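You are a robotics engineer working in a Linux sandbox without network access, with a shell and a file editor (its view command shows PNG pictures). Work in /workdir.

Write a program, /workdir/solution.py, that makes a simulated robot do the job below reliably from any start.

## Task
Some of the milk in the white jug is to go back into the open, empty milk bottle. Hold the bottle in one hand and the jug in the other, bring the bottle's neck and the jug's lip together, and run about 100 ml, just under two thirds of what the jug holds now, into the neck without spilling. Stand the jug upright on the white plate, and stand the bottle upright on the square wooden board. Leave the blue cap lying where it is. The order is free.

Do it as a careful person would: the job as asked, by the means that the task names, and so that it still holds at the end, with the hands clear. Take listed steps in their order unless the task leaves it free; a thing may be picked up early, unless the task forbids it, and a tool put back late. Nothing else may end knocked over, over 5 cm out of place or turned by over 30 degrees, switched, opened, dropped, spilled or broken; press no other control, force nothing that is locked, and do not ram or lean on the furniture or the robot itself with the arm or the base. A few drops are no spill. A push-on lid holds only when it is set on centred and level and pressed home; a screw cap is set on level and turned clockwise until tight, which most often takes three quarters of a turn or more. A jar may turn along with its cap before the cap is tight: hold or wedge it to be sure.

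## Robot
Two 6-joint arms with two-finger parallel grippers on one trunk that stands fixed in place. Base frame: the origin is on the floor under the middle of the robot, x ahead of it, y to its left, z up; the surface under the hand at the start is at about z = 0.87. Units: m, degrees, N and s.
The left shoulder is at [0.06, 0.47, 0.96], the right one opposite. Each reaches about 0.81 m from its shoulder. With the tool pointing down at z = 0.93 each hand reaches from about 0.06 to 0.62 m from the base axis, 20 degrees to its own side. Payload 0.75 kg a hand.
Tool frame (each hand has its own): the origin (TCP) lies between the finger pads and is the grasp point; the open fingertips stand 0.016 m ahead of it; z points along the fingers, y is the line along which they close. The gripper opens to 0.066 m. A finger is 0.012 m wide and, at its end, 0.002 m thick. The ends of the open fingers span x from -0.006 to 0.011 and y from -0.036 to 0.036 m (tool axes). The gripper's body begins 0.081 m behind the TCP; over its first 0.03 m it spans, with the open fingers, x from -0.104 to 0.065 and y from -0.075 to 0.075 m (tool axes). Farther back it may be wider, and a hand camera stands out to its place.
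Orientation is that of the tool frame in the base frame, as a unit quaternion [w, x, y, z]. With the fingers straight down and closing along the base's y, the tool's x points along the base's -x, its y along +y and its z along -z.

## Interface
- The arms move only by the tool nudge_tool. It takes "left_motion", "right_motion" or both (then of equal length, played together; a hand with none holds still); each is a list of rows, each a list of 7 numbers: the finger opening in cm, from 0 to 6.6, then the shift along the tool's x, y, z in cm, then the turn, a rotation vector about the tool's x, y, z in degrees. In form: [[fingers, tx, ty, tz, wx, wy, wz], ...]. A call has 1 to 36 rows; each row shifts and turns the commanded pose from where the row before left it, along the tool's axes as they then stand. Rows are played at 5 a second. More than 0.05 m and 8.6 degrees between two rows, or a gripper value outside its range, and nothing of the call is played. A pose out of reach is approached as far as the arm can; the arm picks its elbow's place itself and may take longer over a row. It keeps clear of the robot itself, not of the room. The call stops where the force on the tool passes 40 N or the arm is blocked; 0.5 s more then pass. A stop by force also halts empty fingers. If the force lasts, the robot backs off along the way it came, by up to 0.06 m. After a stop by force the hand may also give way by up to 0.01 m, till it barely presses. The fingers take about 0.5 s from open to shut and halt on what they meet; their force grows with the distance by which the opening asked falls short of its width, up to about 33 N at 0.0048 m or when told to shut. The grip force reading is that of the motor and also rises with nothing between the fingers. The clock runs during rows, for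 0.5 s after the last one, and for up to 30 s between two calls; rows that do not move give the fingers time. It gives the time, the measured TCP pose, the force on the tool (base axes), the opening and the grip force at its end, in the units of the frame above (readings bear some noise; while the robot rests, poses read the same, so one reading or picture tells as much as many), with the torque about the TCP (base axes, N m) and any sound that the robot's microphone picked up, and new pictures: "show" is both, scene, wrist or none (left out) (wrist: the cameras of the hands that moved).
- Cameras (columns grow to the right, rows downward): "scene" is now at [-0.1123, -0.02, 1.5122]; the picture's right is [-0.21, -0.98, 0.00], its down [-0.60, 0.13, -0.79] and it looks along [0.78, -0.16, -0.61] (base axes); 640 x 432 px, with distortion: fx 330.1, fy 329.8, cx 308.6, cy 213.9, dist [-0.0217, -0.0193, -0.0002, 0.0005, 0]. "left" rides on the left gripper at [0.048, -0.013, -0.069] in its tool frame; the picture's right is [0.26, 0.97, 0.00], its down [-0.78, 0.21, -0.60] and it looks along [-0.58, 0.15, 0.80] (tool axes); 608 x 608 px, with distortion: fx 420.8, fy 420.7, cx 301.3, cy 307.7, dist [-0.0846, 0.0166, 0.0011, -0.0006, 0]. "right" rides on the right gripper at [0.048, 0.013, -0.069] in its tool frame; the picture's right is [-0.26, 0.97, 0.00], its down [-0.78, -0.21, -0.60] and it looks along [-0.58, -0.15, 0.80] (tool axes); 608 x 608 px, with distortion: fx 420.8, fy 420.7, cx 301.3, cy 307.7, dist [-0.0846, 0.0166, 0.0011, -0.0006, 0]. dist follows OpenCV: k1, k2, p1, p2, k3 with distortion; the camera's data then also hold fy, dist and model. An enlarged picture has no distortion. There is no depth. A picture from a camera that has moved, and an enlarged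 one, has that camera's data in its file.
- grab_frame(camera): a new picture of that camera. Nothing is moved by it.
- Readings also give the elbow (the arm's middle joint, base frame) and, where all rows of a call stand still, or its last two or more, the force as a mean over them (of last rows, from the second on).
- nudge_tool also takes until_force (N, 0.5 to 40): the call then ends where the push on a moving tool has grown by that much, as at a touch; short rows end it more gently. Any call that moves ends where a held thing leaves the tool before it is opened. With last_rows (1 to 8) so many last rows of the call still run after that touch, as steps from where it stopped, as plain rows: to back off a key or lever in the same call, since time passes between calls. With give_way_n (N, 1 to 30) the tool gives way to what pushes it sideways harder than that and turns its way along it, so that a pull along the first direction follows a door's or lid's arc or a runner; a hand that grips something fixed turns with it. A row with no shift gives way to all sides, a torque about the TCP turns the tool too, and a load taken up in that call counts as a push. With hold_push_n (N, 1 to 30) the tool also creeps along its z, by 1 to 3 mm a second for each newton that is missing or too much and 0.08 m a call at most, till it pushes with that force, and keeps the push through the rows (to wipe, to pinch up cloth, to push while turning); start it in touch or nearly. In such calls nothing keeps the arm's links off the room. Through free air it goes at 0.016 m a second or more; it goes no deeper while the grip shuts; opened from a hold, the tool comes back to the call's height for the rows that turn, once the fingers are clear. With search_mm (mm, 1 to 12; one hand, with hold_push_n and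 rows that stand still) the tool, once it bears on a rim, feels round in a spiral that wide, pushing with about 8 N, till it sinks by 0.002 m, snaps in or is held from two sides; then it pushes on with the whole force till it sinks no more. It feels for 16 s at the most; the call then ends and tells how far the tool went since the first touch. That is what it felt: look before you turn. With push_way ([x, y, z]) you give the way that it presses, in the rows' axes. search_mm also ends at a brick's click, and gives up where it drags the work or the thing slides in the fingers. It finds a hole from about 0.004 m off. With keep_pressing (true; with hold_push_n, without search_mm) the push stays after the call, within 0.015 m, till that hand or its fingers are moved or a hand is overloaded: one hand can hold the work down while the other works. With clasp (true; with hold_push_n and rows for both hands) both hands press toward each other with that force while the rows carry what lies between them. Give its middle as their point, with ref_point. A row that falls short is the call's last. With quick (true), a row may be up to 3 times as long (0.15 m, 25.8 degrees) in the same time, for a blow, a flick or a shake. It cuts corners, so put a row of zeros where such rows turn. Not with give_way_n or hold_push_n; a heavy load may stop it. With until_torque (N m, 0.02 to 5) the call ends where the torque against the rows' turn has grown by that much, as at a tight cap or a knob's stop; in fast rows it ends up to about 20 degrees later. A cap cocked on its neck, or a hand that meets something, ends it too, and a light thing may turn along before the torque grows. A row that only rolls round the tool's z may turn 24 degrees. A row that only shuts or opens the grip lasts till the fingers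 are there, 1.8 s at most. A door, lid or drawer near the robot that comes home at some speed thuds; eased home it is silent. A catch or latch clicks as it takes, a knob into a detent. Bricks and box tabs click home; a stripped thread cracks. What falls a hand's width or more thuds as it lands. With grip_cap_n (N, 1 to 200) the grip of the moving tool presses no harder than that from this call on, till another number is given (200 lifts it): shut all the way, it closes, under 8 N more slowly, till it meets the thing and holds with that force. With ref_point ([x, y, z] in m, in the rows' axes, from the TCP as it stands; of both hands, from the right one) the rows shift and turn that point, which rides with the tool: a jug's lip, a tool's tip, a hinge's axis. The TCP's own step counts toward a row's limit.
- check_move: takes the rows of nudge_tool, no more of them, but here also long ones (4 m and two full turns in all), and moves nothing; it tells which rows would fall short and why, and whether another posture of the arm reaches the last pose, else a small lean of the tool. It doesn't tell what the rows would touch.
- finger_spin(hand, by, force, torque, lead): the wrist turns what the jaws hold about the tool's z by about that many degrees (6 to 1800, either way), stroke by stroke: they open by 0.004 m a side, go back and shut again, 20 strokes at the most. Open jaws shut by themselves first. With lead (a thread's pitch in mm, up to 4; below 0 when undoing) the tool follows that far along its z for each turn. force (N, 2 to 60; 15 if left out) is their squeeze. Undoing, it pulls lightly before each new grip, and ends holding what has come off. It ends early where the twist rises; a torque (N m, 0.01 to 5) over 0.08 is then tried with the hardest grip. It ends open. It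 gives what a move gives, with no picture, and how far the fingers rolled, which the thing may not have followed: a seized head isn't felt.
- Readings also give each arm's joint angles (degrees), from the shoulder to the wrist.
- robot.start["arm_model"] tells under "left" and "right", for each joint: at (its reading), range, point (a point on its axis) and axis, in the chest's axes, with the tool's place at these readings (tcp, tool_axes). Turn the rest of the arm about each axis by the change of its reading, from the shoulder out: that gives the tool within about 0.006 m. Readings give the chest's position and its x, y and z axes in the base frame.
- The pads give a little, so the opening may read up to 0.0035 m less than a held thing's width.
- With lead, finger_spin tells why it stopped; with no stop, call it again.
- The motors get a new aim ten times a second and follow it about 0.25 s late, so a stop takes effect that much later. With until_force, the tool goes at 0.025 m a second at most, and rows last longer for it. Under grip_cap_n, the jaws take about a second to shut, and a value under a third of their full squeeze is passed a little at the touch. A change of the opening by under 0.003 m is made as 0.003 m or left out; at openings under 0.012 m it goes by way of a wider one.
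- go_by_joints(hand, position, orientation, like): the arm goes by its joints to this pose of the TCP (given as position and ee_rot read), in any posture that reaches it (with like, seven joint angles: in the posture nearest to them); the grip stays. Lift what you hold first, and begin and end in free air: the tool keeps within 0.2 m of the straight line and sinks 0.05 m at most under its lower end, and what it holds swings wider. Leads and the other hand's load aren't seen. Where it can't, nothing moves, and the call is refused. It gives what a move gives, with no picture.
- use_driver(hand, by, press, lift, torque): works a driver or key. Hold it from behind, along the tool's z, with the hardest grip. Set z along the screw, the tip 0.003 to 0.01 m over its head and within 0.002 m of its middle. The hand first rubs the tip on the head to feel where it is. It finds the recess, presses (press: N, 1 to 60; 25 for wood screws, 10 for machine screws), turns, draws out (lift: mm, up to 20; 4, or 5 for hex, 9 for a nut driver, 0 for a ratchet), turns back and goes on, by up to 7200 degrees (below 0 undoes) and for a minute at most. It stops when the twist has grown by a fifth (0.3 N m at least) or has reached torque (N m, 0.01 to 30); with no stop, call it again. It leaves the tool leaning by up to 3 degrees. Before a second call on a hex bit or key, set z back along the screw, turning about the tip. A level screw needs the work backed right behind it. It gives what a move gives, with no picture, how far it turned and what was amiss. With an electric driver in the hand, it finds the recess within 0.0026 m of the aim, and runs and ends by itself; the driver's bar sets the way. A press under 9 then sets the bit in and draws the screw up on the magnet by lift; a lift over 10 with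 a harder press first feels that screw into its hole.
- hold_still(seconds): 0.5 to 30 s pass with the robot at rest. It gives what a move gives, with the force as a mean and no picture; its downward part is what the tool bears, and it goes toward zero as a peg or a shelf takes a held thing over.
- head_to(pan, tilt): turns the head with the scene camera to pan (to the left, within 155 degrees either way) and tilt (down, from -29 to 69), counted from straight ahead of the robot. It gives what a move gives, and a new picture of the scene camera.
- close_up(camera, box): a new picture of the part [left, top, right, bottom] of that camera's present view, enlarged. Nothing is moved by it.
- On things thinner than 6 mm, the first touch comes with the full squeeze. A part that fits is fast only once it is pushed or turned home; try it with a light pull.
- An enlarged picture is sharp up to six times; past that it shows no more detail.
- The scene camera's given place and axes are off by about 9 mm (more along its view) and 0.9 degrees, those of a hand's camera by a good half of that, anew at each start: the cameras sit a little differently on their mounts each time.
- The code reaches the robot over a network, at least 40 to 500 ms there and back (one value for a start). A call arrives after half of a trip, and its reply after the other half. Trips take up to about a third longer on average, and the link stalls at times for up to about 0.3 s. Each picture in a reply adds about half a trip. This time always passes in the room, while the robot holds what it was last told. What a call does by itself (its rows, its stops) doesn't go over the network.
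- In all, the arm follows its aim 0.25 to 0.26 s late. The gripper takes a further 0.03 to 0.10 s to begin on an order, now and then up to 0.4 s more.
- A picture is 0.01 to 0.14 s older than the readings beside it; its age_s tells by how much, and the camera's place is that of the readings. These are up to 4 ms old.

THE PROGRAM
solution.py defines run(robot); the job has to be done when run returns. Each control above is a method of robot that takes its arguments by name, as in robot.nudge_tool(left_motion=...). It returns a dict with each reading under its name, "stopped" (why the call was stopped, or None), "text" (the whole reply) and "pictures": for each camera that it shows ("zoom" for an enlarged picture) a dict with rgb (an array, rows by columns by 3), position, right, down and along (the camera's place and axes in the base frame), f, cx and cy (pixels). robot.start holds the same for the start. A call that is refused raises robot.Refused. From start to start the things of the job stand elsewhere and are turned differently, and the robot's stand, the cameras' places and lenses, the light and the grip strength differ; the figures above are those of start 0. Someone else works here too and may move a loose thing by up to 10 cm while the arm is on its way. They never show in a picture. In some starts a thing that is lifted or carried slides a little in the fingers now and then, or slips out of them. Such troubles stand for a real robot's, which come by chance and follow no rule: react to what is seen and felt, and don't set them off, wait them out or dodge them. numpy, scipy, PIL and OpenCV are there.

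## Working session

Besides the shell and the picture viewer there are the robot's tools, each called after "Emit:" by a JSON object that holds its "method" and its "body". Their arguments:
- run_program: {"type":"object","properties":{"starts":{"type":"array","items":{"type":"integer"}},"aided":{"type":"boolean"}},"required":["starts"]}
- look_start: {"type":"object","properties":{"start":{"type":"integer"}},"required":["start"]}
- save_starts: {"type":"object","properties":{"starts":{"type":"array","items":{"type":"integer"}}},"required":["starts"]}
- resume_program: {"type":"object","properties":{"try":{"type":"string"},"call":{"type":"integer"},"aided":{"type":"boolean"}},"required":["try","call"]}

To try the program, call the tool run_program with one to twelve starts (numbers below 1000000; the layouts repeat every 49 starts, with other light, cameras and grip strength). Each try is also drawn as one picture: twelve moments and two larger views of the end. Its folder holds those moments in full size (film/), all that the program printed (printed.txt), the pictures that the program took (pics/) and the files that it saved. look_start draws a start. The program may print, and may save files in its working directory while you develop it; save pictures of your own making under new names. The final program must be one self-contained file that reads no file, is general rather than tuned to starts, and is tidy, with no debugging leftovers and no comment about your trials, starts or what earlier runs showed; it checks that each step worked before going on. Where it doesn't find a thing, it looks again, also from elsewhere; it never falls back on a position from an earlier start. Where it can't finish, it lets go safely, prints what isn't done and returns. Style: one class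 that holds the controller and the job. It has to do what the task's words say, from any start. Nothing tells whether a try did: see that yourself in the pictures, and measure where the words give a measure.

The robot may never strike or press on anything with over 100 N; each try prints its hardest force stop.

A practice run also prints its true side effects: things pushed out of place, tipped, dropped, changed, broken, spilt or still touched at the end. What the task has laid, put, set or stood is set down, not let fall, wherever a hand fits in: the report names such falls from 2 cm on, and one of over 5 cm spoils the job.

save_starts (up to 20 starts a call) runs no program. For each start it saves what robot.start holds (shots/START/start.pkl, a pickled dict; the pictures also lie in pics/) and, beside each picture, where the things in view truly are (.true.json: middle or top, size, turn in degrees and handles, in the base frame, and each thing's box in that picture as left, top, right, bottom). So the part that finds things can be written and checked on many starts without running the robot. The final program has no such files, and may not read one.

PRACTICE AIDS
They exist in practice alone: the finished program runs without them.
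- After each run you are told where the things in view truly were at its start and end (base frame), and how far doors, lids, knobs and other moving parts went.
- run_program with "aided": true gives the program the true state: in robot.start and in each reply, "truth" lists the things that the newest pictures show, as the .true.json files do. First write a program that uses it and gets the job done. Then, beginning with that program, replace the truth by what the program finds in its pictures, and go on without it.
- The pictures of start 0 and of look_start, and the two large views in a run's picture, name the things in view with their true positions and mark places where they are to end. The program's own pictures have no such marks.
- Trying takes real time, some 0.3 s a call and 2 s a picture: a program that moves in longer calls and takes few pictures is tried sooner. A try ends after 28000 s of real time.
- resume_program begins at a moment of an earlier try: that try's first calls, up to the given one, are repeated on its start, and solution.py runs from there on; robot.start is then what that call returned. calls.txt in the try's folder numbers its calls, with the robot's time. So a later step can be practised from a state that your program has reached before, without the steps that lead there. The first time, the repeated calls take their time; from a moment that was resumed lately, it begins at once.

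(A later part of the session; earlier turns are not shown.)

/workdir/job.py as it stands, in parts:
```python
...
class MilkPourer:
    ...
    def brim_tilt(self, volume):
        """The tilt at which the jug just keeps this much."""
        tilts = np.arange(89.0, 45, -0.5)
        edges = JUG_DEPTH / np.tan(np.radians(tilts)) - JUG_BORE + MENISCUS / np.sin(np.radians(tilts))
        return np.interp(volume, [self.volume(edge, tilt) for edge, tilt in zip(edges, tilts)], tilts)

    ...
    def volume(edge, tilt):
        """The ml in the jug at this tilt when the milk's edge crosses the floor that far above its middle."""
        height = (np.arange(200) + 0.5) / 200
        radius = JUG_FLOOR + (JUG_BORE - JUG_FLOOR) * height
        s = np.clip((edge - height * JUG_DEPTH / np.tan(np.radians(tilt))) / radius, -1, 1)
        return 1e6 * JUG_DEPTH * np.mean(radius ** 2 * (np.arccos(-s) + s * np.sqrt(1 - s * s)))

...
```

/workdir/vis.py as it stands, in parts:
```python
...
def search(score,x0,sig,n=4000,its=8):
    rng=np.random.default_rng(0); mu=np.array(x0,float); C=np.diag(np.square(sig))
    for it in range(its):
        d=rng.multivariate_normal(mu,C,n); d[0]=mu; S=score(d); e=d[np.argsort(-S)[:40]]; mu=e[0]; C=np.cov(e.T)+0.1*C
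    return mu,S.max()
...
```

View /tmp/ends.png

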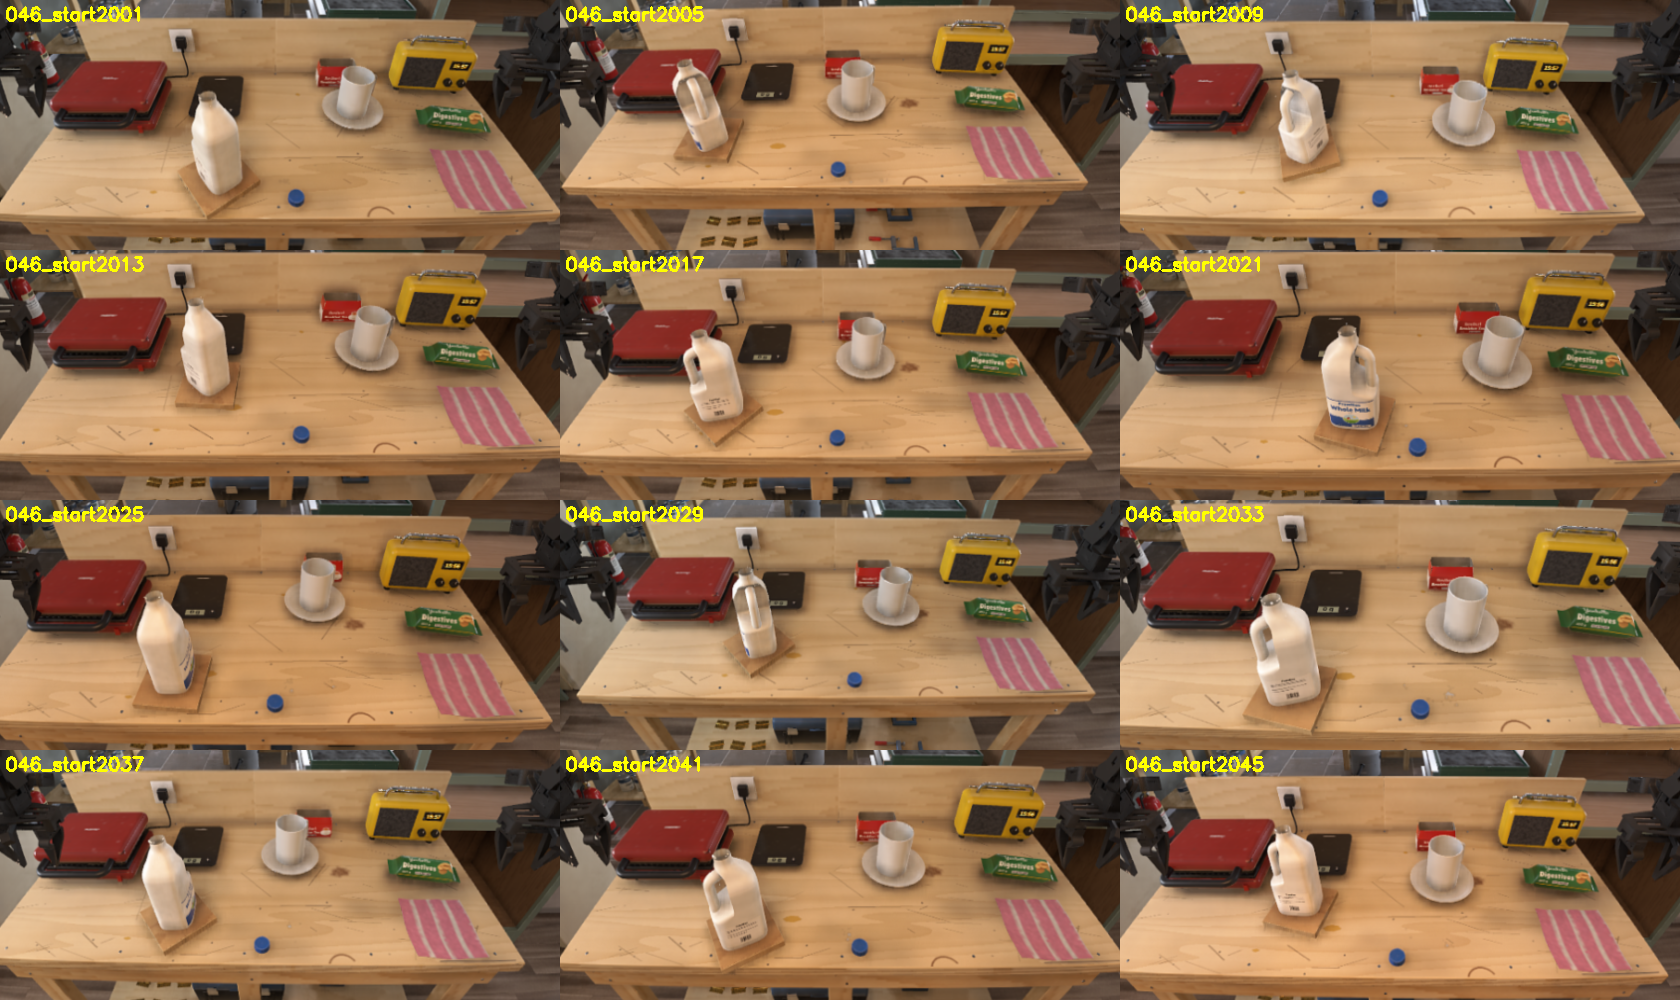

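View /tmp/a.png

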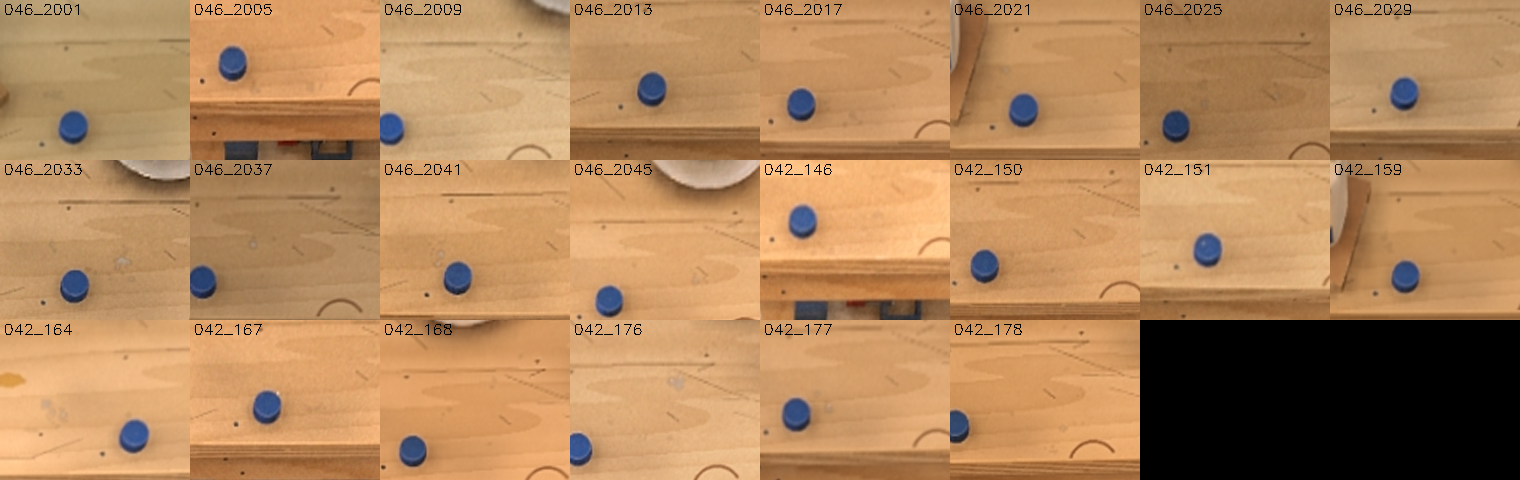

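```bash
cd /workdir && cmp job.py solution.py && python3 - <<'E'
import ast,re,numpy as np
s=open('solution.py').read(); t=ast.parse(s)
names=[n.name for n in ast.walk(t) if isinstance(n,(ast.FunctionDef,ast.ClassDef))]+[x.id for n in t.body if isinstance(n,ast.Assign) for g in n.targets for x in ast.walk(g) if isinstance(x,ast.Name)]
print('unused:',[n for n in names if len(re.findall(r'\b%s\b'%n,s))<2 and n!='__init__'])
print('classes:',[n.name for n in t.body if isinstance(n,ast.ClassDef)],'lines',s.count('\n'),'longest',max(map(len,s.split('\n'))))
print('suspect:',[l.strip() for l in s.split('\n') if re.search(r'\bopen\(|truth|pickle|imwrite|debug|trial|TODO|workdir|earlier',l)])
from solution import *
c=MilkPourer.__new__(MilkPourer); E=np.arange(-.04,.04,.0002); V=[c.volume(e,55) for e in E]
for v in(20,60,120,164,200,230): print(v,'ml: brim tilt %.1f, edge at 55 deg %.0f mm'%(c.brim_tilt(v),1000*np.interp(v,V,E)))
E
grep -n "print(" solution.py
```

```text
unused: []
classes: ['MilkPourer'] lines 1257 longest 120
suspect: []
20 ml: brim tilt 85.6, edge at 55 deg -21 mm
60 ml: brim tilt 80.5, edge at 55 deg -7 mm
120 ml: brim tilt 74.7, edge at 55 deg 6 mm
164 ml: brim tilt 71.1, edge at 55 deg 13 mm
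200 ml: brim tilt 68.4, edge at 55 deg 19 mm
230 ml: brim tilt 66.2, edge at 55 deg 23 mm
135:                print("The job is done.")
138:                print("Trouble:", trouble)
147:                print("For now,", trouble)
161:                print("Trouble:", trouble)
162:        print("Not done:", "; ".join(self.to_do))
192:        print("The %s stands %.0f mm from the middle of the %s." % (thing, 1000 * off, base))
507:        print("Poured %.0f of %.0f ml." % (self.full - left, self.full))
```

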